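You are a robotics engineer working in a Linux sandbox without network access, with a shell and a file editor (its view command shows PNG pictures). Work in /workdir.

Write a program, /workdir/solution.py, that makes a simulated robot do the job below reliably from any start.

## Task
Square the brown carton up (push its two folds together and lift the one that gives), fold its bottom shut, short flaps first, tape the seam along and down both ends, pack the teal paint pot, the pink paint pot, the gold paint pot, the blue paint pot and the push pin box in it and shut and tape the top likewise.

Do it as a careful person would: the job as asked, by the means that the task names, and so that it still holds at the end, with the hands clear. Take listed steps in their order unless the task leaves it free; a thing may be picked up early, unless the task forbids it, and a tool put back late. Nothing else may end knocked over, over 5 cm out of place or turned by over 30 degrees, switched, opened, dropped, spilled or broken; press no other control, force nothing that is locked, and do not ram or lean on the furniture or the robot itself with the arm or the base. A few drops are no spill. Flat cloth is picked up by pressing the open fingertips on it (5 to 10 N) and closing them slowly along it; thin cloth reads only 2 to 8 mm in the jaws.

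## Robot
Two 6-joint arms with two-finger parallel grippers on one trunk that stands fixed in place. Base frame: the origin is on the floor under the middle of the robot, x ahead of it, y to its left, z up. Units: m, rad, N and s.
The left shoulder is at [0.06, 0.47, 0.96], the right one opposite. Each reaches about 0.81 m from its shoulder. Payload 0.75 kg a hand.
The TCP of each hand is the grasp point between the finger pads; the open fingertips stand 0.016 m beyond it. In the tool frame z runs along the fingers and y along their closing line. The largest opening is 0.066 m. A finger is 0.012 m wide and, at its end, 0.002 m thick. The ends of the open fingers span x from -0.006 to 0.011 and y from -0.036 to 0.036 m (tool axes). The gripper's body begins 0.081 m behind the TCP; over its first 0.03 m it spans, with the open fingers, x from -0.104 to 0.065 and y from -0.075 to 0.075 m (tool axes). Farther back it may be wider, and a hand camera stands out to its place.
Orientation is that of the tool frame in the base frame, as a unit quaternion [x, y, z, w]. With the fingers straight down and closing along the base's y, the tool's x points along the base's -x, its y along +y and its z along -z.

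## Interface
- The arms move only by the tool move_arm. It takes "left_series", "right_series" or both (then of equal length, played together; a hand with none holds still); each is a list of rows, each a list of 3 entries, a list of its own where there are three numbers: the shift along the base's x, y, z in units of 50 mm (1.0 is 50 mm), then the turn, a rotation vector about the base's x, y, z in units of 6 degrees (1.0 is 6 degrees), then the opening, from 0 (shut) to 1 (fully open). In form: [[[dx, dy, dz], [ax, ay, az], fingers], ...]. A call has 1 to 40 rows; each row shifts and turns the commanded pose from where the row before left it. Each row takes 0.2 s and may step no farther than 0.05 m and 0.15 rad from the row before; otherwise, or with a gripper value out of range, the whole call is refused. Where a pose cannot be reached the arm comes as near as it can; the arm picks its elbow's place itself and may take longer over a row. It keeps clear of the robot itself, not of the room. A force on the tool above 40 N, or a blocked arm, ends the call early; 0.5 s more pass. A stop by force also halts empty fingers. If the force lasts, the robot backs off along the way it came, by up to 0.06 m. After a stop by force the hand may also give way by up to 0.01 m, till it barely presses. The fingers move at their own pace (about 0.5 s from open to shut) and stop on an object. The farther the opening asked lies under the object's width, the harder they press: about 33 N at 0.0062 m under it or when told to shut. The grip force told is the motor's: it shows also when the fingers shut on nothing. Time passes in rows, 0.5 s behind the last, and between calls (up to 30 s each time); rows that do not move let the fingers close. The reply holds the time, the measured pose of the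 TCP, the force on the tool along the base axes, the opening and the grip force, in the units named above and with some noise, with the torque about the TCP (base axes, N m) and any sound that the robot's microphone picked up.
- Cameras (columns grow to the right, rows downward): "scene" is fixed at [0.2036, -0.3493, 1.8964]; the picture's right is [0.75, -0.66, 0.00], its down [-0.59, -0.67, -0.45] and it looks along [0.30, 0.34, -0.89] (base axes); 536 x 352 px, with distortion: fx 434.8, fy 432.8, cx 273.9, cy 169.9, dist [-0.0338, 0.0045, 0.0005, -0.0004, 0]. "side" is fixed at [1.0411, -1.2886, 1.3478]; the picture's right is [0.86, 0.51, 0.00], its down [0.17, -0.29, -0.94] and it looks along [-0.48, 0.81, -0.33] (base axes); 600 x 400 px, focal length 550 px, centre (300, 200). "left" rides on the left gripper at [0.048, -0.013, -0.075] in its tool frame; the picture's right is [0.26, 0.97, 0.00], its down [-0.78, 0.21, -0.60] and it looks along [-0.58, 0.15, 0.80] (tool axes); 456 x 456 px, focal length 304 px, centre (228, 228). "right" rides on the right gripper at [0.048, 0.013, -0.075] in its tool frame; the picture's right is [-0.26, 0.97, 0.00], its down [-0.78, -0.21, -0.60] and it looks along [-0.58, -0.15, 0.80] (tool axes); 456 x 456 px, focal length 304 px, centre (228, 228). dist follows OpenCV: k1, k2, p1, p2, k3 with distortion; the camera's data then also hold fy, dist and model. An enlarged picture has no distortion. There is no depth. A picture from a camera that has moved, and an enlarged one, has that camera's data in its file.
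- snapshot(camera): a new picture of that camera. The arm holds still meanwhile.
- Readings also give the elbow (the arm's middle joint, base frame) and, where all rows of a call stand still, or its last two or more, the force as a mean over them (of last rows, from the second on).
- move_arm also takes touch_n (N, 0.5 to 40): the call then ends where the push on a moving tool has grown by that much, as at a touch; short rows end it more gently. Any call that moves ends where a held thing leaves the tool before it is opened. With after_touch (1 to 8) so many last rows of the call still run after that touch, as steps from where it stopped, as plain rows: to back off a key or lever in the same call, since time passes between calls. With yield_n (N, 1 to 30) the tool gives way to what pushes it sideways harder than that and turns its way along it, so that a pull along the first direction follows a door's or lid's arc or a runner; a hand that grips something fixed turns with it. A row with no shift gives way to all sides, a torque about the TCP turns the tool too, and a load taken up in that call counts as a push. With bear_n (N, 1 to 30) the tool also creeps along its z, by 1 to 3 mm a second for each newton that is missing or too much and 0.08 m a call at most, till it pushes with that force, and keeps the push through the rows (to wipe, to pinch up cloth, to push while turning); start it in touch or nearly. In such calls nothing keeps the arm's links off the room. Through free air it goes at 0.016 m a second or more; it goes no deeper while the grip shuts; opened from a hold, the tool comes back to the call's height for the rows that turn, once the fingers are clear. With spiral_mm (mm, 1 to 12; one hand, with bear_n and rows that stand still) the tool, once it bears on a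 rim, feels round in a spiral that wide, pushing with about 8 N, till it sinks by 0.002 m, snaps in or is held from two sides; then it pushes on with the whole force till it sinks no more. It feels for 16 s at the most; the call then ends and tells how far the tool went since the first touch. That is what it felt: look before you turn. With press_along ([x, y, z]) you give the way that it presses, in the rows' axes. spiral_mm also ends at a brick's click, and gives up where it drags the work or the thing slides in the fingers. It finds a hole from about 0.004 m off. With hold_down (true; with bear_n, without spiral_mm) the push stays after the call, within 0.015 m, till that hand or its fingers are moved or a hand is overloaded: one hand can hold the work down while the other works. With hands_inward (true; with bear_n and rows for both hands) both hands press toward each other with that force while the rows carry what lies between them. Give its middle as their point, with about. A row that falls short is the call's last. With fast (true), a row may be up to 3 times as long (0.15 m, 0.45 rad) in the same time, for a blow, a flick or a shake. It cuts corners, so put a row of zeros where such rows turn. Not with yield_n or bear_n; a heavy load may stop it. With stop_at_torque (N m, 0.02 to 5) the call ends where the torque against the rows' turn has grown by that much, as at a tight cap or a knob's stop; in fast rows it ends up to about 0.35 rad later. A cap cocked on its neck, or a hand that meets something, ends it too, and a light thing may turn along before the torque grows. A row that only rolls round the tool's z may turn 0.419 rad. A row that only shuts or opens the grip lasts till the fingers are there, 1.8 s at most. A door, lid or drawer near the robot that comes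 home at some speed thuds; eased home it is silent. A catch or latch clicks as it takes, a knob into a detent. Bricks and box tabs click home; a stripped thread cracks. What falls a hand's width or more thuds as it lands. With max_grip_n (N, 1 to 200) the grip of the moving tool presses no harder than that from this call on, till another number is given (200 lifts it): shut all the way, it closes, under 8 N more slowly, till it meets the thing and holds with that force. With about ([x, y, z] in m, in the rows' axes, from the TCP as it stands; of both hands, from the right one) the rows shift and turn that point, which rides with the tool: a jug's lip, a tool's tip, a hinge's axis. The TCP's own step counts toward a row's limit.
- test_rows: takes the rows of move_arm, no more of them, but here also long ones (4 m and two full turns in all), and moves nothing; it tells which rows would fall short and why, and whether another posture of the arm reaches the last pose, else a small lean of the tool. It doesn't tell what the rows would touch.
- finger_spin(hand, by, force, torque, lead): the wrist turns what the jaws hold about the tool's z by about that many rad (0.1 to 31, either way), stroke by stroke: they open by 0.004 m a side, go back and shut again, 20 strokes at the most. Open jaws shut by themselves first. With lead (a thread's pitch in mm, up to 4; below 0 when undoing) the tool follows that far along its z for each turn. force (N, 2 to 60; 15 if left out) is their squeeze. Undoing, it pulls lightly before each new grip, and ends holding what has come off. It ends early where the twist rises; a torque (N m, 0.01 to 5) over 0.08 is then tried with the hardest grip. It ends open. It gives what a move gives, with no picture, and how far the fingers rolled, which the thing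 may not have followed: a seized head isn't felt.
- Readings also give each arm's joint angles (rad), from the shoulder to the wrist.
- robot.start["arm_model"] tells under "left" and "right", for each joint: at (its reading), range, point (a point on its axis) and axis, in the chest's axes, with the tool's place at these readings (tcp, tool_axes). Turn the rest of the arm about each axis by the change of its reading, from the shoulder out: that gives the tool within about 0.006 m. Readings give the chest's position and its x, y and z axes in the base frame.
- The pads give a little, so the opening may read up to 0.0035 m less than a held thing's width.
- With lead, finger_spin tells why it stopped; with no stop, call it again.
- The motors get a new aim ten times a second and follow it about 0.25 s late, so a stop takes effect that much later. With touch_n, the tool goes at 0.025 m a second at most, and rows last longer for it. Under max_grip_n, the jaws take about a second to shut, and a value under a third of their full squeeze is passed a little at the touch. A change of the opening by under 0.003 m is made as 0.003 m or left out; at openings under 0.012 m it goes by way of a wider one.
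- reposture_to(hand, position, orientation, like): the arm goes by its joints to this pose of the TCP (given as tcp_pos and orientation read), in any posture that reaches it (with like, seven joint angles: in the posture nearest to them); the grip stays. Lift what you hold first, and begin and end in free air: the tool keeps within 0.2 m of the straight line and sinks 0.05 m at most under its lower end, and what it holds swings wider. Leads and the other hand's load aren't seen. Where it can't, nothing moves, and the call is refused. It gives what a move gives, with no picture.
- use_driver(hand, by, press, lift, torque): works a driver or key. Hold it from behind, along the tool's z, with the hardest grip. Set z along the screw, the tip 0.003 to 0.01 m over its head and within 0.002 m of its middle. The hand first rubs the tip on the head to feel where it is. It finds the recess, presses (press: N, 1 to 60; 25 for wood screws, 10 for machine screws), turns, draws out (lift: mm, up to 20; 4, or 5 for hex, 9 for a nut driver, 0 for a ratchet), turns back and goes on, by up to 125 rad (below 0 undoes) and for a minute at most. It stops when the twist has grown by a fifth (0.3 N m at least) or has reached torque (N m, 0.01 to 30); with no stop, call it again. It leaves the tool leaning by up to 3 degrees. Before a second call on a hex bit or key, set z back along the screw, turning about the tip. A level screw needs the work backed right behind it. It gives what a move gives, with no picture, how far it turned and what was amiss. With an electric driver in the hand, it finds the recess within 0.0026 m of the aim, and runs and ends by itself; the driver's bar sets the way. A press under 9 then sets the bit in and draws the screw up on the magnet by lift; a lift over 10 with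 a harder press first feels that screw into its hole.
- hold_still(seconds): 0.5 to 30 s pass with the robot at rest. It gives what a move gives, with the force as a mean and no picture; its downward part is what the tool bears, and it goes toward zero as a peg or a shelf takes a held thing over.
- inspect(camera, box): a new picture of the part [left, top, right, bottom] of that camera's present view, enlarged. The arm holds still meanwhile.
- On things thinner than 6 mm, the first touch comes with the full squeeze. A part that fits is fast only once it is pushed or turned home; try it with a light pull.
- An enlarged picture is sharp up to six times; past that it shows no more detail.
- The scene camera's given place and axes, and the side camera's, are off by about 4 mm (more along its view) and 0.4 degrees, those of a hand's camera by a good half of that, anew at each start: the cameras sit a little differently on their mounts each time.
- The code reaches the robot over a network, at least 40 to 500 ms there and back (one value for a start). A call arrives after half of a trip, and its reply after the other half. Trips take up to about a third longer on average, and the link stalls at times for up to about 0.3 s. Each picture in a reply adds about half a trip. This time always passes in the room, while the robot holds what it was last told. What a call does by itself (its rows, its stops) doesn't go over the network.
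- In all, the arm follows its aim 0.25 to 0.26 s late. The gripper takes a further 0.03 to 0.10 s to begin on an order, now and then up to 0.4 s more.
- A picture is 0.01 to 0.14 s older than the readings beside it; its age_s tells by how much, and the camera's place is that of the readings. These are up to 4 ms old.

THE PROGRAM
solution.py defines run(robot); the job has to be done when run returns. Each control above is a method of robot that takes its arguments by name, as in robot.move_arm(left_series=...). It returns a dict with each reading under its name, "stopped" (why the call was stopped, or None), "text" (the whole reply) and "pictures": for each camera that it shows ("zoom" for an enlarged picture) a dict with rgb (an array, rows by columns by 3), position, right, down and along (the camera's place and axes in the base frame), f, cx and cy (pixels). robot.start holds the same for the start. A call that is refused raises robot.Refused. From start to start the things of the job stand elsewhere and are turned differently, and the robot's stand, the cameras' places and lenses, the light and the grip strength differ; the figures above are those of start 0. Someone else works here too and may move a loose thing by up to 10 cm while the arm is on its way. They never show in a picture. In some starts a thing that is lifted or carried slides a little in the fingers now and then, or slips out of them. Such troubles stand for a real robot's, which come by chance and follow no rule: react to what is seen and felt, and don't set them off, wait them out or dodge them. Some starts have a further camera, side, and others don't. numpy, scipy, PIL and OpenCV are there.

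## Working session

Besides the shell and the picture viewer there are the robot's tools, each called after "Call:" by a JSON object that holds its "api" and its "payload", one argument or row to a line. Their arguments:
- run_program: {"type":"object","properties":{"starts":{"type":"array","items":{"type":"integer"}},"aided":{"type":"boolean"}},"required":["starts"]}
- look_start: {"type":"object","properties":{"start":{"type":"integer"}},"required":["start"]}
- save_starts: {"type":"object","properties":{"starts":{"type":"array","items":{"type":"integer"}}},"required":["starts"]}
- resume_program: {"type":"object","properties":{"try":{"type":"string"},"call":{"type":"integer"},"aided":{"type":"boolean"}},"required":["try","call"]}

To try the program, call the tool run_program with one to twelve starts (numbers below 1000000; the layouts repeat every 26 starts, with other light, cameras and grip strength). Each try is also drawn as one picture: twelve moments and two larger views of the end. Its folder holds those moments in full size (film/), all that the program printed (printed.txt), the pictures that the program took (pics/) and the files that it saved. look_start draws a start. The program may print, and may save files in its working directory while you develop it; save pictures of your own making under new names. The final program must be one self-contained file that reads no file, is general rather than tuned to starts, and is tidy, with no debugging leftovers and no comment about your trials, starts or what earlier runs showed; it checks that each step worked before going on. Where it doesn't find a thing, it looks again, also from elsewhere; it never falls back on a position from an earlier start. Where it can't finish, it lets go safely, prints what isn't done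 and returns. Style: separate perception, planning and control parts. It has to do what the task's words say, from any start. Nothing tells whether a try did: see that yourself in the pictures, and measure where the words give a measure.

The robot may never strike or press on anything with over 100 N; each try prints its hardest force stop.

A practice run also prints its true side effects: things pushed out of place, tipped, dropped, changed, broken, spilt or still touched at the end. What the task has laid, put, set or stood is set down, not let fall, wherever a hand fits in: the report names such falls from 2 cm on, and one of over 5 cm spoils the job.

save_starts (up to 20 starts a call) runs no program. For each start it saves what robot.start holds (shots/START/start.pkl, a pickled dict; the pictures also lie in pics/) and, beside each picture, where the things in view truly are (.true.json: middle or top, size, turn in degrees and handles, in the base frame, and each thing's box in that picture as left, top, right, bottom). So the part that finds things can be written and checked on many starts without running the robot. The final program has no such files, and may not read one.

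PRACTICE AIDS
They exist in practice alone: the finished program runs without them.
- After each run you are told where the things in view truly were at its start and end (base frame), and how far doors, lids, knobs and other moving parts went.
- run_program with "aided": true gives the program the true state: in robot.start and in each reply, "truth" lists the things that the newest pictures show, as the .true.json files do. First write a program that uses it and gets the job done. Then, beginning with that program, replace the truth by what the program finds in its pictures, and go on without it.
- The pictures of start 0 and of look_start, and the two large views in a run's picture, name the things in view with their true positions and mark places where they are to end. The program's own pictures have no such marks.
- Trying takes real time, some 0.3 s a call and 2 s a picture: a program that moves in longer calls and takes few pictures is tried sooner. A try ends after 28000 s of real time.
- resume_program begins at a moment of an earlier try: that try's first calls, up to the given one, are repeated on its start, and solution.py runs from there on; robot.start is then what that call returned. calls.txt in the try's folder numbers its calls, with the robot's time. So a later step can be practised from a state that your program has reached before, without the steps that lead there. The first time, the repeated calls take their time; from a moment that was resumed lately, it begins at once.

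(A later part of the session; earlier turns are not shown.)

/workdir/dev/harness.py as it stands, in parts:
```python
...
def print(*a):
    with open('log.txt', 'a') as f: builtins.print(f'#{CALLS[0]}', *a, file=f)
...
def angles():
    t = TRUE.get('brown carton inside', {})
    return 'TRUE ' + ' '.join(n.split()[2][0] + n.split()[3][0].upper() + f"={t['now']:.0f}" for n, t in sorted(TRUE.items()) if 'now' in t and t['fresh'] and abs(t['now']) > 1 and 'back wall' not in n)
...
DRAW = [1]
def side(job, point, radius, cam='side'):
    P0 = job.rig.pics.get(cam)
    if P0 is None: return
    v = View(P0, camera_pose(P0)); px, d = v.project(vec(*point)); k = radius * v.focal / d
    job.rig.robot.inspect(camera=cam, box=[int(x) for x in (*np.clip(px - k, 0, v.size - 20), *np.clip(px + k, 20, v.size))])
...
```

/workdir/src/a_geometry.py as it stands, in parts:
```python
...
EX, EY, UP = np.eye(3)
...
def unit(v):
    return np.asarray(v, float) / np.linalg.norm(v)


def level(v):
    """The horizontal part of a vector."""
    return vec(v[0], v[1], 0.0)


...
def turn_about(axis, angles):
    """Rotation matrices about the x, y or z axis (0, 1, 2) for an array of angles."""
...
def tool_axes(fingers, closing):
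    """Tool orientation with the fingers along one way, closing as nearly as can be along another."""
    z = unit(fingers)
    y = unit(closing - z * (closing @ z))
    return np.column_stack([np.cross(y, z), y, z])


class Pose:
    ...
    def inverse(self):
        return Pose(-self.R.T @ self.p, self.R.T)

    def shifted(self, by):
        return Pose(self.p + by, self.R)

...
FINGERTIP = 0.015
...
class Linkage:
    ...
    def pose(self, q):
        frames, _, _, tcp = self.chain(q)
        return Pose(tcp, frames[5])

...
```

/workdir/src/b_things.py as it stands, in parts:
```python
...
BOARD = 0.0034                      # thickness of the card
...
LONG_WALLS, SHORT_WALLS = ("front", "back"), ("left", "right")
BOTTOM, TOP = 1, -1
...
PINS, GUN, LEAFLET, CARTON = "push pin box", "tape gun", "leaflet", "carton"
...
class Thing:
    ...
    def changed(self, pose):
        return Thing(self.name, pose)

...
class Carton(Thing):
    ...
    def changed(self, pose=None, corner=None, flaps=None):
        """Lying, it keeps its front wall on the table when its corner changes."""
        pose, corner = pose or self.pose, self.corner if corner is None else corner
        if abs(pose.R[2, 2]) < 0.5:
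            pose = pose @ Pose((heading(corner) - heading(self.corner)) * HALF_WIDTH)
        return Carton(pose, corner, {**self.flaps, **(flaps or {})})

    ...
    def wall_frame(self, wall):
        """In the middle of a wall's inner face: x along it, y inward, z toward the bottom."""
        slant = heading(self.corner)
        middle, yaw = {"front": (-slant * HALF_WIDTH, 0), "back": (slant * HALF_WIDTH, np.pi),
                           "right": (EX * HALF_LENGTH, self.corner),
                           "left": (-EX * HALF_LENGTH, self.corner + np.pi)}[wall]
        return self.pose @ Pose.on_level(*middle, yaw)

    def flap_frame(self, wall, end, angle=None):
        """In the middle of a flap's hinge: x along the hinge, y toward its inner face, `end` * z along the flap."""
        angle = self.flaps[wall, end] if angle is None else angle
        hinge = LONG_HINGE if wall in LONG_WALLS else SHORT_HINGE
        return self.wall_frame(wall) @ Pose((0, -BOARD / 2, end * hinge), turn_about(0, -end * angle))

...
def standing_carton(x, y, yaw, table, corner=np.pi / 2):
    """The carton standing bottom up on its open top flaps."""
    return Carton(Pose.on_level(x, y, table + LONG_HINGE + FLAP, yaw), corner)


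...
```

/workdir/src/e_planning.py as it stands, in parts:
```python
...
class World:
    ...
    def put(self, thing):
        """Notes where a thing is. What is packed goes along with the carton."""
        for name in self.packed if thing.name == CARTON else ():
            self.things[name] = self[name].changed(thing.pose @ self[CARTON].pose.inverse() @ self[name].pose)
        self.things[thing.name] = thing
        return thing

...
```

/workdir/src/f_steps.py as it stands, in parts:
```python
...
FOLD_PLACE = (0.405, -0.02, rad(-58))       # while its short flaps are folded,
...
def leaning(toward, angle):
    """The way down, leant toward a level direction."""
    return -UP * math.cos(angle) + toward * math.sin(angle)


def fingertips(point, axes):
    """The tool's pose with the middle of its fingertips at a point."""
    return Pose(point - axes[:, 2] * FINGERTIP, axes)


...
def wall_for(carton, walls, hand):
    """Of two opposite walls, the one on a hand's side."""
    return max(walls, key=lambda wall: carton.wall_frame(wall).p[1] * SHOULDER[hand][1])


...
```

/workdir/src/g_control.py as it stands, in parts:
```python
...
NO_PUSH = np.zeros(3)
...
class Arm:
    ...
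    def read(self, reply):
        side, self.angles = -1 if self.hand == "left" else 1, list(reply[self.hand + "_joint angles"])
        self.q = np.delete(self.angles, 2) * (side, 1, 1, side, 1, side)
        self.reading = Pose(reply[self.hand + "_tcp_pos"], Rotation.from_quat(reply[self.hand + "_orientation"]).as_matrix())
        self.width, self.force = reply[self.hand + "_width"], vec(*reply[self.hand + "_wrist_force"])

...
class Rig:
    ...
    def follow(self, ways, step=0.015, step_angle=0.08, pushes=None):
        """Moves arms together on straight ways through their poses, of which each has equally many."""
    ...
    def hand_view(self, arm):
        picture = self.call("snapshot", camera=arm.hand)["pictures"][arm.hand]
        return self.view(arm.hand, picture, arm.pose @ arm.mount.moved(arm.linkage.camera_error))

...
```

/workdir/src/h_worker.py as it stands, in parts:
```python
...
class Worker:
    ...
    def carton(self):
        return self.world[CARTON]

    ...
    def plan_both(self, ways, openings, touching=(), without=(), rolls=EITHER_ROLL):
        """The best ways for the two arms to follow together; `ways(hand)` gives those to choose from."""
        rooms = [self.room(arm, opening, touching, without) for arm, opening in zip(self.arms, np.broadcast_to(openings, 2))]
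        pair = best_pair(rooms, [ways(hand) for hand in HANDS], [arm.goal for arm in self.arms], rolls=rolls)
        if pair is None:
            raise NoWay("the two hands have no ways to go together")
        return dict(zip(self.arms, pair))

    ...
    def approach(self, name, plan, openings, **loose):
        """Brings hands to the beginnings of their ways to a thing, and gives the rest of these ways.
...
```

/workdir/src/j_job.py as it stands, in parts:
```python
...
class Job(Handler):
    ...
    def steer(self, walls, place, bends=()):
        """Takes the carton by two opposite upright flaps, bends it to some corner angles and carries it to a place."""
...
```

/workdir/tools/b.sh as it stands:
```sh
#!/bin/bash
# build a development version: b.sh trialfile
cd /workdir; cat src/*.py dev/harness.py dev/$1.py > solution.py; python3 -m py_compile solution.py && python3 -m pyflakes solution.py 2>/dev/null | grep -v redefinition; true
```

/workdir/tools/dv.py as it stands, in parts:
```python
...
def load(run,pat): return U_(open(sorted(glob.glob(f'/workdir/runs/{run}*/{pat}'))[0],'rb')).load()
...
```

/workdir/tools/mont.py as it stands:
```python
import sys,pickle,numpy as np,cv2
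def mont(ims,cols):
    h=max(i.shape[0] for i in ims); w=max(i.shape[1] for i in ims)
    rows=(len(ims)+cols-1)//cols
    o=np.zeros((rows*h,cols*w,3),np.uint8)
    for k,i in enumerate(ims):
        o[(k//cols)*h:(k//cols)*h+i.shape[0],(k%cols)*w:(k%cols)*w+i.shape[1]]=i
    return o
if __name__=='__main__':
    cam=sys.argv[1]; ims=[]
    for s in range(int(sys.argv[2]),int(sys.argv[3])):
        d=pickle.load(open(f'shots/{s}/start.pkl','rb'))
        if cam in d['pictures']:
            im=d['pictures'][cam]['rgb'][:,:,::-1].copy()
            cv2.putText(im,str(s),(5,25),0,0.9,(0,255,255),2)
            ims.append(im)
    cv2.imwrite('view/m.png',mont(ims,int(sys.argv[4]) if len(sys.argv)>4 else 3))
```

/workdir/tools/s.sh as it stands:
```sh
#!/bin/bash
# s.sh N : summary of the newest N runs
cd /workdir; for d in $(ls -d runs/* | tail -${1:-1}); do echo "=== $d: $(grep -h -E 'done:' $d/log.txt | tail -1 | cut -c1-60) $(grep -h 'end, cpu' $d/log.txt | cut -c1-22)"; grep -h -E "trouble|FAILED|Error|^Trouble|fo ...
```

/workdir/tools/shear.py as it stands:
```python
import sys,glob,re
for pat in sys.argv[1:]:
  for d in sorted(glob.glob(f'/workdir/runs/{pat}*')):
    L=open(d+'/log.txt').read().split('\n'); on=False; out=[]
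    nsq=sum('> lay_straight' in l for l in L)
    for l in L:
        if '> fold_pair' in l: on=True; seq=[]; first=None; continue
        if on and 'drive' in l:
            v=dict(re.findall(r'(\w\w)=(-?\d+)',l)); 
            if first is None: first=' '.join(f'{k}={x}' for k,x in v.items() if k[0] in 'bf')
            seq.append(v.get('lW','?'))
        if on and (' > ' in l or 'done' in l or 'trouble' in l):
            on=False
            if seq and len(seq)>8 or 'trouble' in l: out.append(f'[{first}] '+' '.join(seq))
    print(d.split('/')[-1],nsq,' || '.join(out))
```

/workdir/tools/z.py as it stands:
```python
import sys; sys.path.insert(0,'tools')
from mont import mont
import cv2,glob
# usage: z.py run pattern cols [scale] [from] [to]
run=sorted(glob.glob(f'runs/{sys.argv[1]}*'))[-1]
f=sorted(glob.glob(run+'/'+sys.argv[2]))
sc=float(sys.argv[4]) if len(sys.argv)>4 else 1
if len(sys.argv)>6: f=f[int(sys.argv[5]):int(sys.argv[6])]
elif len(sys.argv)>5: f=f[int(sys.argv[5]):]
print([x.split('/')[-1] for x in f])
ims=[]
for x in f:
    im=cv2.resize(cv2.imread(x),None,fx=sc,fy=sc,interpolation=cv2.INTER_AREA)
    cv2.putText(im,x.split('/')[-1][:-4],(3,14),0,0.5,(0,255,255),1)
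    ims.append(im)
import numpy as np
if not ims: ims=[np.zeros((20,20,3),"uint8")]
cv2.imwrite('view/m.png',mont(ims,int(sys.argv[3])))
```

Call:
{"api": "resume_program", "payload": {
  "try": "138_start57",
  "call": 164,
  "aided": true
}}

```text
start 57: the program ran to its end; ended at 1732 s after 696 calls; force stops 0; side effects: none; picture: runs/141_start57/film.png
truly, at the start (base frame, m): brown carton middle [0.475, 0.01, 0.742], turned -105.0 degrees; teal paint pot middle [0.556, 0.215, 0.76], turned -73.0 degrees; brown carton inside top [0.434, 0.021, 0.818], turned -105.0 degrees; pink paint pot middle [0.674, 0.346, 0.76], turned -45.0 degrees; gold paint pot middle [0.657, -0.217, 0.76], turned -73.0 degrees; blue paint pot middle [0.7, -0.296, 0.76], turned -94.0 degrees; push pin box middle [0.381, 0.287, 0.757], turned -58.0 degrees; brown carton back bottom flap middle [0.352, -0.111, 0.751], turned to 0.0 degrees (shut 90.0, open 0.0); brown carton right bottom flap middle [0.348, -0.142, 0.744], turned to -0.0 degrees (shut 90.0, open 0.0); brown carton back wall middle [0.435, -0.134, 0.751], turned to 178.0 degrees (shut 90.0, open 0.0); brown carton front bottom flap middle [0.392, 0.033, 0.742], turned to 0.0 degrees (shut 90.0, open 0.0); brown carton back top flap middle [0.518, -0.157, 0.751], turned to 0.0 degrees (shut 90.0, open 0.0); brown carton left bottom flap middle [0.404, 0.061, 0.748], turned to 0.0 degrees (shut 90.0, open 0.0); brown carton left wall middle [0.483, 0.039, 0.748], turned to 2.0 degrees (shut 90.0, open 0.0); brown carton front top flap middle [0.558, -0.013, 0.742], turned to 0.0 degrees (shut 90.0, open 0.0); brown carton left top flap middle [0.563, 0.017, 0.748], turned to 0.0 degrees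 (shut 90.0, open 0.0)
truly, at the end (base frame, m): brown carton middle [0.385, -0.123, 0.864], turned -31.0 degrees; teal paint pot middle [0.551, 0.381, 0.76], turned -73.0 degrees; brown carton inside top [0.425, -0.057, 0.906], turned -31.0 degrees; pink paint pot middle [0.674, 0.346, 0.76], turned -45.0 degrees; gold paint pot middle [0.657, -0.217, 0.76], turned -73.0 degrees; blue paint pot middle [0.7, -0.296, 0.76], turned -94.0 degrees; push pin box middle [0.325, 0.356, 0.757], turned -57.0 degrees; red tape gun middle [0.55, -0.433, 0.769], turned 19.0 degrees
truly, parts that move: brown carton back bottom flap turns from 90 (shut) to 0 (open) degrees: 0 at the start, -3.8 to 90.3 on the way, 90.3 at the end; brown carton right bottom flap turns from 90 (shut) to 0 (open) degrees: -0 at the start, -0.5 to 137.7 on the way, 90 at the end; brown carton back wall turns from 90 (shut) to 0 (open) degrees: 178 at the start, 45 to 178 on the way, 91.5 at the end; brown carton front bottom flap turns from 90 (shut) to 0 (open) degrees: 0 at the start, -1 to 90.3 on the way, 90.2 at the end; brown carton back top flap turns from 90 (shut) to 0 (open) degrees: 0 at the start, -0.7 to 1.2 on the way, 0.2 at the end; brown carton left bottom flap turns from 90 (shut) to 0 (open) degrees: 0 at the start, -0.2 to 137 on the way, 90 at the end; brown carton left wall turns from 90 (shut) to 0 (open) degrees: 2 at the start, 2 to 135 on the way, 88.5 at the end; brown carton front top flap turns from 90 (shut) to 0 (open) degrees: 0 at the start, 0 to 4.5 on the way, 1.1 at the end
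```

```bash
cd /workdir; for r in 139 140; do echo == $r; grep -v -E "measure|span" runs/${r}_*/log.txt | cut -c1-150 | head -44; done; python3 tools/shear.py 141; tools/s.sh 1
```

```text
== 139
#141 > fold_pair    | TRUE 
#152      drive 2.6 [0.0, 0.0] TRUE bB=-6 lT=-1 lW=89 rW=89 [0.344, -0.061, 0.864] -58.0 90
#153      drive 1.5 [0.0, 0.0] TRUE bB=-6 lT=-1 lW=89 rW=89 [0.344, -0.063, 0.864] -57.0 90
#155      drive 3.0 [0.0, 2.2] TRUE bB=-6 lB=5 lT=-1 lW=69 rB=6 rW=69 [0.348, -0.062, 0.864] -37.0 90
#158      drive 1.7 [0.0, 5.5] TRUE bB=-10 fB=-2 lB=8 lT=-1 lW=58 rB=10 rW=58 [0.341, -0.062, 0.864] -31.0 90
#161      drive 1.1 [0.9, 8.7] TRUE bB=-15 fB=-6 lB=11 lT=-1 lW=49 rB=19 rW=49 [0.338, -0.058, 0.864] -29.0 90
#164      drive 2.6 [6.1, 12.0] TRUE bB=-26 fB=-7 lB=11 lT=-1 lW=38 rB=32 rW=38 [0.334, -0.055, 0.864] -27.0 90
#165      drive 9.7 [6.1, 12.0] TRUE bB=-32 fB=-8 lB=11 lT=-1 lW=35 rB=33 rW=35 [0.335, -0.055, 0.864] -25.0 90
#165 LAG pictures TRUE bB=-32 fB=-8 lB=11 lT=-1 lW=35 rB=33 rW=35
#169 trouble with folding the short flaps: the flaps jam
#169 > back_off  | TRUE bB=-32 fB=-8 lB=11 lT=-1 lW=35 rB=33 rW=35
#176 > take_stock  | TRUE 
#179 stock EST corner 60.0 bB=-15 lT=-1 rB=24 front 309.9 -82.5 865.8 yaw -10.6 | TRUE  front ([0.313, -0.084, 0.864], -10.0, 90)
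#179 > steer    | TRUE 
#179 trouble with bending the carton square: the two hands have no ways to go together
#179 > back_off  | TRUE 
#186 > take_stock  | TRUE 
#189 stock EST corner 59.9 bB=-15 lT=-1 rB=23 front 309.8 -82.4 865.8 yaw -10.6 | TRUE  front ([0.313, -0.084, 0.864], -10.0, 90)
#189 > steer    | TRUE 
#189 trouble with bending the carton square: the two hands have no ways to go together
#189 > back_off  | TRUE 
#196 > take_stock  | TRUE 
#199 stock EST corner 59.9 bB=-15 lT=-1 rB=23 front 309.9 -82.4 865.8 yaw -10.6 | TRUE  front ([0.313, -0.084, 0.864], -10.0, 90)
#199 > steer    | TRUE 
#199 trouble with bending the carton square: the two hands have no ways to go together
#199 > back_off  | TRUE 
#206 > take_stock  | TRUE 
#209 stock EST corner 59.9 bB=-15 lT=-1 rB=23 front 309.9 -82.3 865.8 yaw -10.6 | TRUE  front ([0.313, -0.084, 0.864], -10.0, 90)
#209 trouble with folding the short flaps: bending the carton square did not work
#209 > back_off  | TRUE 
#216 > take_stock  | TRUE 
#219 stock EST corner 59.8 bB=-15 lT=-1 rB=24 front 309.8 -82.3 865.8 yaw -10.6 | TRUE  front ([0.313, -0.084, 0.864], -10.0, 90)
#219 > steer    | TRUE 
#219 trouble with bending the carton square: the two hands have no ways to go together
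#219 > back_off  | TRUE 
#226 > take_stock  | TRUE 
#229 stock EST corner 59.9 bB=-15 lT=-1 rB=24 front 309.9 -82.3 865.8 yaw -10.6 | TRUE  front ([0.313, -0.084, 0.864], -10.0, 90)
#229 > steer    | TRUE 
#229 trouble with bending the carton square: the two hands have no ways to go together
#229 > back_off  | TRUE 
#236 > take_stock  | TRUE 
#239 stock EST corner 59.9 bB=-15 lT=-1 rB=24 front 309.9 -82.3 865.8 yaw -10.6 | TRUE  front ([0.313, -0.084, 0.864], -10.0, 90)
#239 > steer    | TRUE 
#239 trouble with bending the carton square: the two hands have no ways to go together
== 140
#151 > fold_pair    | TRUE 
#163      drive 1.9 [1.2, 0.9] TRUE bB=-7 lT=-1 lW=88 rW=88 [0.34, -0.063, 0.864] -57.0 90
#164      drive 0.9 [1.2, 0.9] TRUE bB=-7 lB=2 lT=-1 lW=88 rW=88 [0.341, -0.065, 0.864] -56.0 90
#166      drive 2.3 [1.5, 2.4] TRUE bB=-7 lB=6 lT=-1 lW=66 rB=6 rW=66 [0.342, -0.065, 0.864] -33.0 90
#169      drive 3.1 [6.6, 5.6] TRUE bB=-11 fB=-3 lB=9 lT=-1 lW=56 rB=12 rW=56 [0.339, -0.064, 0.864] -30.0 90
#172      drive 1.3 [8.2, 10.4] TRUE bB=-19 fB=-7 lB=12 lT=-1 lW=46 rB=22 rW=46 [0.335, -0.058, 0.864] -27.0 90
#177      drive 3.8 [6.1, 12.0] TRUE bB=-27 fB=-9 lB=13 lT=-1 lW=38 rB=32 rW=38 [0.333, -0.055, 0.864] -26.0 90
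#182      drive 10.7 [10.7, 12.0] TRUE bB=-39 fB=-8 lB=11 lT=-1 lW=35 rB=34 rW=35 [0.331, -0.058, 0.864] -24.0 90
#182 LAG pictures TRUE bB=-39 fB=-8 lB=11 lT=-1 lW=35 rB=34 rW=35
#186 trouble with folding the short flaps: the flaps jam
#186 > back_off  | TRUE bB=-39 fB=-8 lB=11 lT=-1 lW=35 rB=34 rW=35
#193 > take_stock  | TRUE 
#196 stock EST corner 59.3 bT=1 bB=-21 fB=-2 lT=-1 lB=2 rT=-1 rB=47 front 324.0 -54.0 866.2 yaw -29.5 | TRUE  front ([0.323, -0.056, 0.864], -30.0, 90
#196 > steer    | TRUE 
#196 trouble with bending the carton square: the two hands have no ways to go together
#196 > back_off  | TRUE 
#203 > take_stock  | TRUE 
#206 stock EST corner 59.2 bT=1 bB=-21 fB=-2 lT=-1 lB=2 rT=-1 rB=47 front 323.9 -53.8 866.2 yaw -29.5 | TRUE  front ([0.323, -0.056, 0.864], -30.0, 90
#206 > steer    | TRUE 
#206 trouble with bending the carton square: the two hands have no ways to go together
#206 > back_off  | TRUE 
#213 > take_stock  | TRUE 
#216 stock EST corner 59.2 bT=1 bB=-21 fB=-2 lT=-1 lB=2 rT=-1 rB=47 front 323.9 -54.0 866.2 yaw -29.5 | TRUE  front ([0.323, -0.056, 0.864], -30.0, 90
#216 > steer    | TRUE 
#216 trouble with bending the carton square: the two hands have no ways to go together
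#216 > back_off  | TRUE 
#223 > take_stock  | TRUE 
#226 stock EST corner 59.2 bT=1 bB=-21 fB=-2 lT=-1 lB=2 rT=-1 rB=68 front 323.9 -54.0 866.2 yaw -29.5 | TRUE  front ([0.323, -0.056, 0.864], -30.0, 90
#226 trouble with folding the short flaps: bending the carton square did not work
#226 > back_off  | TRUE 
#233 > take_stock  | TRUE 
#236 stock EST corner 59.2 bT=1 bB=-21 fB=-2 lT=-1 lB=2 rT=-1 rB=68 front 323.9 -54.0 866.2 yaw -29.5 | TRUE  front ([0.323, -0.056, 0.864], -30.0, 90
#236 > steer    | TRUE 
#236 trouble with bending the carton square: the two hands have no ways to go together
#236 > back_off  | TRUE 
#243 > take_stock  | TRUE 
#246 stock EST corner 59.2 bT=1 bB=-21 fB=-2 lT=-1 lB=2 rT=-1 rB=47 front 324.0 -53.9 866.2 yaw -29.5 | TRUE  front ([0.323, -0.056, 0.864], -30.0, 90
#246 > steer    | TRUE 
#246 trouble with bending the carton square: the two hands have no ways to go together
#246 > back_off  | TRUE 
#253 > take_stock  | TRUE 
#256 stock EST corner 59.2 bT=1 bB=-21 fB=-2 lT=-1 lB=2 rT=-1 rB=47 front 323.9 -54.0 866.2 yaw -29.5 | TRUE  front ([0.323, -0.056, 0.864], -30.0, 90
#256 > steer    | TRUE 
#256 trouble with bending the carton square: the two hands have no ways to go together
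141_start57 0 [bB=-3] 88 88 88 87 88 88 88 88 88 88 88
=== runs/141_start57: #314 done: folding the bottom shut cpu 11 #860 end, cpu 58.9 TRU
#426 trouble with taping the seam: the carton gives way under the roller
#606 tape_holds left False
#606 trouble with taping the seam: the tape does not lie all along the seam and down both ends
#843 tape_holds left False
#843 trouble with taping the seam: the tape does not lie all along the seam and down both ends
#853 FAILED taping the bottom Traceback (most recent call last):
```

```bash
cd /workdir; cat > /tmp/a.py <<'E'
exec(open('/workdir/tools/dv.py').read())
for base,run,a,b in (('138_start52','139',150,158),('138_start64','140',160,167),('138_start57','141',176,186),('138_start52','138_start52',150,160)):
    job,T=load(base,'cp_square_*'); c=job.carton
    d=sorted(glob.glob(f'runs/{run}*'))[0]; R=pickle.load(open(d+'/rec.pkl','rb')); print(d, 'grip', )
    tm={int(l.split()[0]):l.split()[1] for l in open(d+'/calls.txt') if l.split() and l.split()[0].isdigit()}
    log={}
    for l in open(d+'/log.txt'):
        if 'drive' in l: log[int(l.split()[0][1:])]=' '.join(x for x in l.split() if x[:2] in('lB','rB','lW'))
    for call in range(a,b+1):
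        out=[]
        for r in R:
            if r[0]==call:
                arm=job.rig.arms[r[1]]; F=c.wall_frame(wall_for(c,SHORT_WALLS,arm.hand)); tip=lambda q:(F.inverse()(arm.linkage.pose(q)((0,0,FINGERTIP)))*1e3)
                out.append(f"{r[1][0]} goal {tip(r[2]).round()} off {(tip(r[3])-tip(r[2])).round()} P {np.linalg.norm(r[6]):.1f}")
        print(call,tm.get(call),*out,log.get(call,''))
E
OMP_NUM_THREADS=1 python3 /tmp/a.py 2>&1 | cut -c1-200
```

```text
runs/139_start52 grip
150 345.3 r goal [ -1. -30. 162.] off [ 0. -2.  1.] P 0.0 
151 347.2 l goal [ -0. -29. 101.] off [-1.  3.  0.] P 0.0 r goal [ -1. -30. 102.] off [-1.  1. -4.] P 0.0 
152 348.5 l goal [  0. -18. 106.] off [-1.  3. -2.] P 0.0 r goal [ -1. -19. 106.] off [-1.  0. -5.] P 0.0 lW=89
153 349.9 l goal [  0.  -6. 108.] off [-1.  1. -2.] P 0.0 r goal [ -1.  -7. 109.] off [-0. -0. -1.] P 0.0 lW=89
154 351.2 l goal [  0.   7. 108.] off [ 1.  1. -3.] P 0.0 r goal [ -0.   6. 108.] off [ 2. -9.  0.] P 0.0 
155 352.6 l goal [  0.   7. 108.] off [ 1.  2. -3.] P 0.0 r goal [ -0.   6. 108.] off [-1. -0. -3.] P 2.2 lB=5 lW=69 rB=6
156 353.9 l goal [  0.  19. 105.] off [ 2.  1. -1.] P 0.0 r goal [ -0.  18. 105.] off [ 0. -8. -1.] P 2.2 
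157 355.3 l goal [  0.  19. 105.] off [ 2.  1. -2.] P 0.0 r goal [ -0.  18. 105.] off [ 1. -6. -1.] P 4.0 
158 356.6 l goal [  0.  19. 105.] off [ 2.  1. -1.] P 0.0 r goal [ -0.  18. 105.] off [ 0. -3. -2.] P 5.5 lB=8 lW=58 rB=10
runs/140_start64 grip
160 325.0 l goal [ -0. -31. 160.] off [-1.  2.  4.] P 0.0 r goal [ -1. -37. 157.] off [-0. -0.  0.] P 0.0 
161 326.6 l goal [ -0. -31. 100.] off [-3.  1.  3.] P 0.0 r goal [ -1. -37.  97.] off [ 0. -0.  3.] P 0.0 
162 327.7 l goal [ -0. -20. 105.] off [-4. -1.  2.] P 0.0 r goal [ -1. -26. 102.] off [-0. -4. -2.] P 0.0 
163 328.9 l goal [ -0. -20. 105.] off [-3.  2.  3.] P 1.2 r goal [ -1. -26. 102.] off [-1.  0. -2.] P 0.9 lW=88
164 330.1 l goal [ -0.  -7. 108.] off [-3.  1.  2.] P 1.2 r goal [ -0. -13. 105.] off [ 0. -1. -3.] P 0.9 lB=2 lW=88
165 331.2 l goal [  0.   5. 108.] off [-2.  1.  3.] P 1.2 r goal [ -0.  -0. 105.] off [ 2. -7. -2.] P 0.9 
166 332.4 l goal [  0.   5. 108.] off [-2.  2.  3.] P 1.5 r goal [ -0.  -0. 105.] off [-0.  1. -4.] P 2.4 lB=6 lW=66 rB=6
167 333.6 l goal [  0.  18. 105.] off [ 1. -0.  4.] P 1.5 r goal [ -0.  12. 102.] off [ 1. -9. -3.] P 2.4 
runs/141_start57 grip
176 442.0 l goal [ -1. -30. 160.] off [-1. -0. -1.] P 0.0 
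177 444.0 l goal [ -1. -30. 100.] off [ 0. -0.  1.] P 0.0 r goal [  1. -37.  98.] off [-3.  1. -7.] P 0.0 
178 445.6 l goal [ -1. -19. 105.] off [ 1. -1. -0.] P 0.0 r goal [  1. -25. 103.] off [-4.  0. -5.] P 0.0 lW=89
179 447.2 l goal [ -2.  -7. 108.] off [-1. -1. -0.] P 0.0 r goal [  0. -13. 106.] off [-1. -1. -1.] P 0.0 lW=89
180 448.8 l goal [ -2.   6. 108.] off [-0. -3. -2.] P 0.0 r goal [  0.  -1. 105.] off [ 1. -9. -1.] P 0.0 
181 450.4 l goal [ -2.   6. 108.] off [ 1.  0. -1.] P 3.3 r goal [  0.  -1. 105.] off [-0. -5. -3.] P 2.1 lB=9 lW=88 rB=9
182 452.0 l goal [ -2.  18. 105.] off [ 1. -1. -2.] P 3.3 r goal [  0.  11. 102.] off [ -1. -12.  -4.] P 2.1 
183 453.6 l goal [ -2.  18. 105.] off [ 1. -1. -1.] P 2.6 r goal [  0.  11. 102.] off [-2. -8. -7.] P 4.6 lB=20 lW=88 rB=19
184 455.2 l goal [ -2.  29. 100.] off [ 1. -3. -1.] P 2.6 r goal [ 0. 23. 97.] off [-1. -8. -5.] P 4.6 lB=30 lW=88 rB=30
185 456.8 l goal [-2. 39. 92.] off [ 1. -2. -2.] P 2.6 r goal [ 0. 33. 90.] off [-1. -8. -5.] P 4.6 lB=42 lW=88 rB=42
186 458.4 l goal [-2. 47. 83.] off [ 1. -1. -1.] P 2.6 r goal [ 0. 40. 80.] off [-1. -8. -4.] P 4.6 lB=54 lW=88 rB=56
runs/138_start52 grip
150 351.4 l goal [  1. -34. 159.] off [-0. -0.  0.] P 0.0 
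151 353.2 l goal [  1. -34.  99.] off [2. 1. 0.] P 0.0 r goal [  1. -34.  99.] off [-1. -1.  2.] P 0.0 
152 354.5 l goal [  1. -22. 104.] off [-0. -0. -2.] P 0.0 r goal [  2. -22. 104.] off [0. 2. 4.] P 0.0 lW=89
153 356.0 l goal [  1.  -9. 106.] off [-1. -1. -3.] P 0.0 r goal [  2.  -9. 106.] off [ 2. -1.  3.] P 0.0 lW=89
154 357.3 l goal [  1.   5. 105.] off [-0. -2. -3.] P 0.0 r goal [  2.   5. 105.] off [  2. -10.   4.] P 0.0 
155 358.7 l goal [  1.   5. 105.] off [-1. -2. -2.] P 0.7 r goal [  2.   5. 105.] off [-0. -5. -2.] P 2.7 
156 360.0 l goal [  1.   5. 105.] off [-1. -2. -2.] P 1.7 r goal [  2.   5. 105.] off [-4. -3. -3.] P 3.7 lB=10 lW=83 rB=12
157 361.4 l goal [  1.  17. 101.] off [-2. -4. -2.] P 1.7 r goal [  2.  17. 101.] off [-1. -7. -2.] P 3.7 
158 362.7 l goal [  1.  17. 101.] off [-1. -2. -4.] P 4.7 r goal [  2.  17. 101.] off [-2.  6. -3.] P 5.0 
159 364.1 l goal [  1.  17. 101.] off [-1. -0. -3.] P 3.2 r goal [  2.  17. 101.] off [-5.  5. -3.] P 3.2 
160 365.4 l goal [  1.  17. 101.] off [ 0.  0. -2.] P 1.1 r goal [  2.  17. 101.] off [-3. -0. -3.] P 1.6 lB=9 lW=54 rB=9
```

```bash
cd /workdir; cat > dev/t.py <<'E'
RESUME=[('138_start52','square'),('138_start64','square'),('138_start57','square')]
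def way(carton, wall, lean, roll, lever, ys):
    F = carton.flap_frame(wall, BOTTOM, 0); along, inward = F.R.T[:2]
    axes = tool_axes(leaning(inward, rad(lean)), along) @ turn_about(2, rad(roll))
    off = BOARD / 2 + np.abs(inward @ axes) @ (0.006, 0.002, 0)
    P_ = [fingertips(F((0, y - off, lever)), axes) for y in ys]
    return [(0, [P_[0].shifted(UP * .06)] + P_)]
def tv(n):
    return [t['now'] for k, t in TRUE.items() if n in k][0]
def trial(job):
    DRAW[0]=0; QUIET[0]=1
    ys = [-.012] + list(np.arange(0, .026, .003))
    moving = [(w, BOTTOM) for w in SHORT_WALLS]
    for lean, roll, lever, op in ((26, 0, .063, .066), (40, 0, .063, .066), (26, 90, .063, 0), (26, 0, .05, 0), (26, 0, .071, 0)):
        try:
            ways = job.approach(CARTON, lambda: job.plan_both(lambda h: way(job.carton, wall_for(job.carton, SHORT_WALLS, h), lean, roll, lever, ys), op, SHORT_WALLS, moving), op, corner=.05, flaps={f: .1 for f in moving})
        except Trouble as e:
            print(lean, roll, lever, op, e); continue
        job.rig.follow({a: w[:1] for a, w in ways.items()}, .012)
        out = []
        for i in range(1, len(ys)):
            inw = {a: job.carton.wall_frame(wall_for(job.carton, SHORT_WALLS, a.hand)).R[:, 1] for a in ways}
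            job.rig.follow({a: [w[i]] for a, w in ways.items()}, pushes={a: inw[a] * ys[i] * 170 for a in ways})
            out.append(f"{tv('left wall'):.0f}/{tv('left bottom'):.0f}")
            if tv('left wall') < 79 or tv('left bottom') > 13: break
        print(lean, roll, lever, op, 'xdir', [round(float(a.pose.R[:, 0] @ inw[a]), 1) for a in ways], *out, TRUE['brown carton']['yaw'])
        for a in ways: job.rig.hand_view(a)
        side(job, job.carton.pose.p + UP * .1, .16)
        job.rig.follow({a: [w[0], w[0].shifted(UP * .06)] for a, w in ways.items()}, pushes={a: NO_PUSH for a in ways})
        print('   back', angles())
E
tools/b.sh t
```

```text
(no output)
```

Call:
{"api": "resume_program", "payload": {
  "try": "138_start52",
  "call": 138,
  "aided": true
}}

```text
start 52: the program ran to its end; ended at 392 s after 63 calls; force stops 0; side effects: none; picture: runs/142_start52/film.png
truly, at the start (base frame, m): brown carton middle [0.417, 0.004, 0.742], turned -87.0 degrees; teal paint pot middle [0.517, 0.235, 0.76], turned -48.0 degrees; brown carton inside top [0.375, 0.002, 0.818], turned -87.0 degrees; pink paint pot middle [0.573, 0.396, 0.76], turned -60.0 degrees; gold paint pot middle [0.695, -0.201, 0.76], turned -109.0 degrees; blue paint pot middle [0.707, -0.292, 0.76], turned -93.0 degrees; push pin box middle [0.477, 0.344, 0.757], turned -54.0 degrees; brown carton left bottom flap middle [0.334, 0.03, 0.748], turned to 0.0 degrees (shut 90.0, open 0.0); brown carton left wall middle [0.416, 0.034, 0.748], turned to 2.0 degrees (shut 90.0, open 0.0); brown carton front bottom flap middle [0.331, 0.0, 0.742], turned to 0.0 degrees (shut 90.0, open 0.0); brown carton left top flap middle [0.498, 0.038, 0.748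], turned to 0.0 degrees (shut 90.0, open 0.0); brown carton front top flap middle [0.504, 0.008, 0.742], turned to 0.0 degrees (shut 90.0, open 0.0); red tape gun middle [0.432, -0.408, 0.769], turned 11.0 degrees; brown carton back bottom flap middle [0.339, -0.15, 0.751], turned to 0.0 degrees (shut 90.0, open 0.0); brown carton back wall middle [0.425, -0.146, 0.751], turned to 178.0 degrees (shut 90.0, open 0.0); brown carton back top flap middle [0.511, -0.141, 0.751], turned to 0.0 degrees (shut 90.0, open 0.0)
truly, at the end (base frame, m): brown carton middle [0.357, -0.045, 0.864], turned -38.0 degrees; teal paint pot middle [0.334, 0.355, 0.76], turned -47.0 degrees; brown carton inside top [0.405, 0.015, 0.906], turned -38.0 degrees; pink paint pot middle [0.573, 0.396, 0.76], turned -60.0 degrees; gold paint pot middle [0.695, -0.201, 0.76], turned -109.0 degrees; blue paint pot middle [0.707, -0.292, 0.76], turned -93.0 degrees; push pin box middle [0.46, 0.405, 0.757], turned -54.0 degrees; brown carton left bottom flap middle [0.342, 0.056, 0.946], turned to 3.7 degrees (shut 90.0, open 0.0); brown carton right bottom flap middle [0.507, -0.074, 0.946], turned to 1.3 degrees (shut 90.0, open 0.0); brown carton front bottom flap middle [0.357, -0.046, 0.95], turned to -0.5 degrees (shut 90.0, open 0.0); brown carton left wall middle [0.341, 0.058, 0.864], turned to 66.7 degrees (shut 90.0, open 0.0); brown carton right wall middle [0.508, -0.074, 0.864], turned to 66.7 degrees (shut 90.0, open 0.0); brown carton back bottom flap middle [0.494, 0.033, 0.95], turned to -6.5 degrees (shut 90.0, open 0.0); brown carton back wall middle [0.491, 0.029, 0.864], turned to 113.3 degrees (shut 90.0, open 0.0); brown carton left top flap middle [0.341, 0.059, 0.782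], turned to -1.2 degrees (shut 90.0, open 0.0); brown carton right top flap middle [0.508, -0.074, 0.782], turned to 0.0 degrees (shut 90.0, open 0.0)
truly, parts that move: brown carton left bottom flap turns from 90 (shut) to 0 (open) degrees: 0 at the start, -0.4 to 15.5 on the way, 3.7 at the end; brown carton left wall turns from 90 (shut) to 0 (open) degrees: 2 at the start, 2 to 89.2 on the way, 66.7 at the end; brown carton front bottom flap turns from 90 (shut) to 0 (open) degrees: 0 at the start, -0.5 to 0.1 on the way, -0.5 at the end; brown carton left top flap turns from 90 (shut) to 0 (open) degrees: 0 at the start, -1.2 to 0 on the way, -1.2 at the end; brown carton front top flap turns from 90 (shut) to 0 (open) degrees: 0 at the start, 0 to 0.7 on the way, 0.7 at the end; brown carton back bottom flap turns from 90 (shut) to 0 (open) degrees: 0 at the start, -6.5 to 0 on the way, -6.5 at the end; brown carton back wall turns from 90 (shut) to 0 (open) degrees: 178 at the start, 90.8 to 178 on the way, 113.3 at the end; brown carton back top flap turns from 90 (shut) to 0 (open) degrees: 0 at the start, 0 to 0 on the way, 0 at the end
```

```bash
cd /workdir; cat runs/142*/log.txt | cut -c1-170; python3 tools/z.py 142 'pics/*.png' 5 0.7
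```

```text
#153 26 0 0.063 0.066 xdir [-0.9, 0.9] 89/0 89/3 89/5 89/7 89/10 89/12 89/15 -57.0
#157    back TRUE bB=-6 lB=3 lT=-1 lW=88 rB=1 rW=88
#174 40 0 0.063 0.066 xdir [-0.8, 0.8] 88/3 88/3 88/5 88/8 87/10 87/12 87/15 -56.0
#178    back TRUE bB=-6 lB=4 lT=-1 lW=87 rB=1 rW=87
#183 26 90 0.063 0 the two hands have no ways to go together
#197 26 0 0.05 0 xdir [-0.9, 0.9] 86/4 86/4 86/6 85/9 79/10 -49.0
#201    back TRUE bB=-6 lB=4 lT=-1 lW=67 rB=1 rW=67
#201 26 0 0.071 0 the two hands have no ways to go together
#201 end, cpu 1.7 TRUE bB=-6 lB=4 lT=-1 lW=67 rB=1 rW=67
['168_zoom.png', '171_left.png', '172_right.png', '173_zoom.png', '185_left.png', '186_right.png', '187_zoom.png', '191_left.png', '192_right.png', '193_zoom.png', '207_left.png', '208_right.png', '209_zoom.png', '214_left.png', '215_right.png', '216_zoom.png', '219_left.png', '220_right.png', '221_zoom.png', '232_left.png', '233_right.png', '234_zoom.png']
```

```bash
cd /workdir; cat > dev/t.py <<'E'
RESUME=[('138_start52','square'),('138_start64','square'),('138_start57','square')]
def way(carton, wall, lean, roll, lever, op, ys):
    F = carton.flap_frame(wall, BOTTOM, 0); along, inward = F.R.T[:2]; push = unit(level(carton.pose.p - F.p))
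    axes = tool_axes(leaning(inward, rad(lean)), inward if roll else along)
    off = BOARD / 2 + (0 if roll else .006 * math.cos(rad(lean)))
    P_ = [fingertips(F((0, -off, lever)) + push * y + axes[:, 1] * op / 2 * bool(roll), axes) for y in ys]
    return [(0, [P_[0].shifted(UP * .06)] + P_)]
def tv(n):
    return [t['now'] for k, t in TRUE.items() if n in k][0]
def trial(job):
    DRAW[0]=0; QUIET[0]=1
    job.steer(SHORT_WALLS, FOLD_PLACE, np.radians((56, 76)))
    job.world.put(job.carton.changed(corner=rad(75)))
    ys = [-.012] + list(np.arange(0, .03, .003))
    moving = [(w, BOTTOM) for w in SHORT_WALLS]
    for lean, roll, lever, op in ((0, 90, .063, .04), (14, 90, .063, .04), (28, 90, .063, .04), (40, 0, .063, .066), (26, 0, .063, .066)):
        try:
            ways = job.approach(CARTON, lambda: job.plan_both(lambda h: way(job.carton, wall_for(job.carton, SHORT_WALLS, h), lean, roll, lever, op, ys), op, SHORT_WALLS, moving), op, corner=.1, flaps={f: .1 for f in moving})
        except Trouble as e:
            print(lean, roll, lever, op, e); continue
        job.rig.follow({a: w[:1] for a, w in ways.items()}, .012)
        out = []; c0 = tv('left wall')
        for i in range(1, len(ys)):
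            inw = {a: unit(level(job.carton.pose.p - job.carton.wall_frame(wall_for(job.carton, SHORT_WALLS, a.hand)).p)) for a in ways}
            job.rig.follow({a: [w[i]] for a, w in ways.items()}, pushes={a: inw[a] * ys[i] * 170 for a in ways})
            out.append(f"{tv('left wall'):.0f}/{tv('left bottom'):.0f}")
            if tv('left wall') < c0 - 6 or tv('left bottom') > 15: break
        print(lean, roll, lever, op, f'from {c0:.0f}', *out, TRUE['brown carton']['yaw'])
        job.rig.follow({a: [w[0], w[0].shifted(UP * .06)] for a, w in ways.items()}, pushes={a: NO_PUSH for a in ways})
        print('   back', angles())
E
tools/b.sh t
```

```text
(no output)
```

Call:
{"api": "resume_program", "payload": {
  "try": "138_start52",
  "call": 138,
  "aided": true
}}

```text
start 52: the program ran to its end; ended at 457 s after 103 calls; force stops 0; side effects: none; picture: runs/143_start52/film.png
truly, at the start (base frame, m): brown carton middle [0.417, 0.004, 0.742], turned -87.0 degrees; teal paint pot middle [0.517, 0.235, 0.76], turned -48.0 degrees; brown carton inside top [0.375, 0.002, 0.818], turned -87.0 degrees; pink paint pot middle [0.573, 0.396, 0.76], turned -60.0 degrees; gold paint pot middle [0.695, -0.201, 0.76], turned -109.0 degrees; blue paint pot middle [0.707, -0.292, 0.76], turned -93.0 degrees; push pin box middle [0.477, 0.344, 0.757], turned -54.0 degrees; brown carton left bottom flap middle [0.334, 0.03, 0.748], turned to 0.0 degrees (shut 90.0, open 0.0); brown carton left wall middle [0.416, 0.034, 0.748], turned to 2.0 degrees (shut 90.0, open 0.0); brown carton front bottom flap middle [0.331, 0.0, 0.742], turned to 0.0 degrees (shut 90.0, open 0.0); brown carton left top flap middle [0.498, 0.038, 0.748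], turned to 0.0 degrees (shut 90.0, open 0.0); brown carton front top flap middle [0.504, 0.008, 0.742], turned to 0.0 degrees (shut 90.0, open 0.0); red tape gun middle [0.432, -0.408, 0.769], turned 11.0 degrees; brown carton back bottom flap middle [0.339, -0.15, 0.751], turned to 0.0 degrees (shut 90.0, open 0.0); brown carton back wall middle [0.425, -0.146, 0.751], turned to 178.0 degrees (shut 90.0, open 0.0); brown carton back top flap middle [0.511, -0.141, 0.751], turned to 0.0 degrees (shut 90.0, open 0.0)
truly, at the end (base frame, m): brown carton middle [0.348, -0.097, 0.864], turned -37.0 degrees; teal paint pot middle [0.334, 0.355, 0.76], turned -47.0 degrees; brown carton inside top [0.395, -0.036, 0.906], turned -37.0 degrees; pink paint pot middle [0.573, 0.396, 0.76], turned -60.0 degrees; gold paint pot middle [0.695, -0.201, 0.76], turned -109.0 degrees; blue paint pot middle [0.707, -0.292, 0.76], turned -93.0 degrees; push pin box middle [0.46, 0.405, 0.757], turned -54.0 degrees; brown carton left bottom flap middle [0.335, -0.002, 0.946], turned to 1.4 degrees (shut 90.0, open 0.0); brown carton right bottom flap middle [0.499, -0.125, 0.946], turned to 11.8 degrees (shut 90.0, open 0.0); brown carton front bottom flap middle [0.348, -0.098, 0.95], turned to -0.5 degrees (shut 90.0, open 0.0); brown carton back bottom flap middle [0.491, -0.032, 0.95], turned to -6.7 degrees (shut 90.0, open 0.0); brown carton left wall middle [0.334, -0.001, 0.864], turned to 60.2 degrees (shut 90.0, open 0.0); brown carton right wall middle [0.503, -0.132, 0.864], turned to 60.2 degrees (shut 90.0, open 0.0); brown carton back wall middle [0.489, -0.036, 0.864], turned to 119.8 degrees (shut 90.0, open 0.0); brown carton left top flap middle [0.334, 0.0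, 0.782], turned to -1.2 degrees (shut 90.0, open 0.0); brown carton right top flap middle [0.502, -0.132, 0.782], turned to 0.0 degrees (shut 90.0, open 0.0)
truly, parts that move: brown carton left bottom flap turns from 90 (shut) to 0 (open) degrees: 0 at the start, -0.6 to 13.4 on the way, 1.4 at the end; brown carton left wall turns from 90 (shut) to 0 (open) degrees: 2 at the start, 2 to 89.2 on the way, 60.2 at the end; brown carton front bottom flap turns from 90 (shut) to 0 (open) degrees: 0 at the start, -0.5 to 0.1 on the way, -0.5 at the end; brown carton left top flap turns from 90 (shut) to 0 (open) degrees: 0 at the start, -1.2 to 0 on the way, -1.2 at the end; brown carton front top flap turns from 90 (shut) to 0 (open) degrees: 0 at the start, 0 to 0 on the way, 0 at the end; brown carton back bottom flap turns from 90 (shut) to 0 (open) degrees: 0 at the start, -6.7 to 0 on the way, -6.7 at the end; brown carton back wall turns from 90 (shut) to 0 (open) degrees: 178 at the start, 90.8 to 178 on the way, 119.8 at the end; brown carton back top flap turns from 90 (shut) to 0 (open) degrees: 0 at the start, 0 to 1.4 on the way, 1.4 at the end
```

```bash
cd /workdir; cat runs/143*/log.txt | cut -c1-170
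```

```text
#138 > steer    | TRUE bB=-6 lT=-1 lW=89 rW=89
#155 0 90 0.063 0.04 the two hands have no ways to go together
#175 14 90 0.063 0.04 from 76 76/0 76/2 76/3 76/5 76/8 76/10 77/11 77/13 78/13 77/0 -57.0
#176    back TRUE bB=-6 lT=-1 lW=77 rB=6 rW=77
#201 28 90 0.063 0.04 from 77 77/-1 77/0 77/3 77/4 77/7 77/9 77/9 77/11 77/13 77/13 -59.0
#202    back TRUE bB=-6 lB=1 lT=-1 lW=76 rB=12 rW=76
#217 40 0 0.063 0.066 from 76 76/1 76/1 76/2 74/3 73/4 67/4 -47.0
#218    back TRUE bB=-6 lB=1 lT=-1 lW=66 rB=12 rW=66
#240 26 0 0.063 0.066 from 66 66/1 66/1 66/1 66/2 65/3 62/3 58/3 -37.0
#241    back TRUE bB=-7 lB=1 lT=-1 lW=60 rB=12 rW=60
#241 end, cpu 5.6 TRUE bB=-7 lB=1 lT=-1 lW=60 rB=12 rW=60
```

```bash
cd /workdir; cat > /tmp/a.py <<'E'
exec(open('/workdir/tools/dv.py').read())
for base,run,a,b in (('138_start52','143',163,176),('138_start52','143',190,202)):
    job,T=load(base,'cp_square_*'); c=standing_carton(*FOLD_PLACE,job.world.table,rad(76))
    d=sorted(glob.glob(f'runs/{run}*'))[0]; R=pickle.load(open(d+'/rec.pkl','rb')); print(d)
    for call in range(a,b+1):
        out=[]
        for r in R:
            if r[0]==call:
                arm=job.rig.arms[r[1]]; F=c.wall_frame(wall_for(c,SHORT_WALLS,arm.hand)); tip=lambda q:(F.inverse()(arm.linkage.pose(q)((0,0,FINGERTIP)))*1e3)
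                out.append(f"{r[1][0]} goal {tip(r[2]).round()} off {(tip(r[3])-tip(r[2])).round()} P {np.linalg.norm(r[6]):.1f}")
        print(call,*out)
E
OMP_NUM_THREADS=1 python3 /tmp/a.py 2>&1 | cut -c1-200; ls runs/143*/film; tail -70 runs/143*/calls.txt | head -8
```

```text
runs/143_start52
163 l goal [  1.   4. 172.] off [-1. -1.  1.] P 0.0 r goal [ -0.   5. 172.] off [1. 0. 3.] P 0.0
164 r goal [ -0.   5. 172.] off [ 2. -1.  3.] P 0.0
165 l goal [  1.   4. 112.] off [1. 1. 0.] P 0.0 r goal [ -0.   5. 112.] off [-1. -2.  5.] P 0.0
166 l goal [ -2.  15. 112.] off [ 2. -0. -1.] P 0.0 r goal [ -3.  17. 112.] off [-2. -0.  5.] P 0.0
167 l goal [ -2.  18. 112.] off [ 2. -0. -1.] P 0.5 r goal [ -4.  20. 112.] off [-0. -2.  5.] P 0.5
168 l goal [ -3.  21. 112.] off [ 1.  0. -1.] P 1.0 r goal [ -5.  23. 112.] off [ 1. -3.  6.] P 1.0
169 l goal [ -4.  24. 112.] off [1. 0. 0.] P 1.5 r goal [ -5.  26. 112.] off [ 1. -4.  5.] P 1.5
170 l goal [ -4.  27. 112.] off [1. 0. 0.] P 2.0 r goal [ -6.  29. 112.] off [ 2. -4.  4.] P 2.0
171 l goal [ -5.  30. 112.] off [ 1. -0. -1.] P 2.6 r goal [ -7.  32. 112.] off [ 2. -5.  5.] P 2.6
172 l goal [ -6.  33. 112.] off [ 1. -0. -1.] P 3.1 r goal [ -7.  34. 112.] off [ 3. -7.  5.] P 3.1
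173 l goal [ -7.  36. 112.] off [ 1.  0. -1.] P 3.6 r goal [ -8.  37. 112.] off [ 3. -7.  5.] P 3.6
174 l goal [ -7.  39. 112.] off [ 1.  1. -1.] P 4.1 r goal [ -9.  40. 112.] off [ 2. -5.  5.] P 4.1
175 l goal [ -8.  42. 112.] off [1. 3. 2.] P 4.6 r goal [-10.  43. 112.] off [-7. 13.  6.] P 4.6
176 l goal [  1.   4. 172.] off [-0. -1.  0.] P 0.0 r goal [ -0.   5. 172.] off [ 0. -0.  5.] P 0.0
runs/143_start52
190 r goal [  7. -29. 176.] off [-2.  1. -3.] P 0.0
191 l goal [ -6.  34. 116.] off [-0. -1.  1.] P 0.0 r goal [  7. -29. 116.] off [ 1.  1. -0.] P 0.0
192 l goal [ -9.  45. 116.] off [ 1. -2. -1.] P 0.0 r goal [  5. -18. 116.] off [0. 1. 1.] P 0.0
193 l goal [ -9.  48. 116.] off [ 1. -1.  0.] P 0.5 r goal [  4. -15. 116.] off [0. 3. 1.] P 0.5
194 l goal [-10.  51. 116.] off [ 1. -0.  1.] P 1.0 r goal [  3. -12. 116.] off [0. 2. 1.] P 1.0
195 l goal [-11.  54. 116.] off [ 1. -1. -0.] P 1.5 r goal [  3.  -9. 116.] off [-1.  1.  0.] P 1.5
196 l goal [-11.  57. 116.] off [ 1. -0.  1.] P 2.0 r goal [  2.  -6. 116.] off [-0.  1.  0.] P 2.0
197 l goal [-12.  60. 116.] off [ 1.  1. -0.] P 2.5 r goal [  1.  -3. 116.] off [ 0. -1.  1.] P 2.5
198 l goal [-13.  63. 116.] off [ 1. -0.  0.] P 3.1 r goal [  1.  -0. 116.] off [-0.  1.  2.] P 3.1
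199 l goal [-13.  66. 116.] off [ 1. -0. -0.] P 3.6 r goal [ -0.   3. 116.] off [-1.  1.  1.] P 3.6
200 l goal [-14.  69. 116.] off [ 1. -1. -0.] P 4.1 r goal [ -1.   6. 116.] off [ 1. -1.  2.] P 4.1
201 l goal [-15.  72. 116.] off [ 0. -1.  0.] P 4.6 r goal [ -1.   9. 116.] off [0. 1. 1.] P 4.6
202 l goal [ -6.  34. 176.] off [-1. -1. -2.] P 0.0 r goal [  7. -29. 176.] off [2. 1. 2.] P 0.0
00_314s.png
01_331s.png
02_331s.png
03_348s.png
04_374s.png
05_374s.png
06_394s.png
07_394s.png
08_414s.png
09_441s.png
10_441s.png
11_457s.png
172 359.9 s move_arm
173 360.9 s move_arm
174 362.0 s move_arm
175 362.9 s move_arm
176 365.1 s move_arm
177 373.5 s move_arm
178 375.6 s move_arm
179 375.9 s snapshot
```

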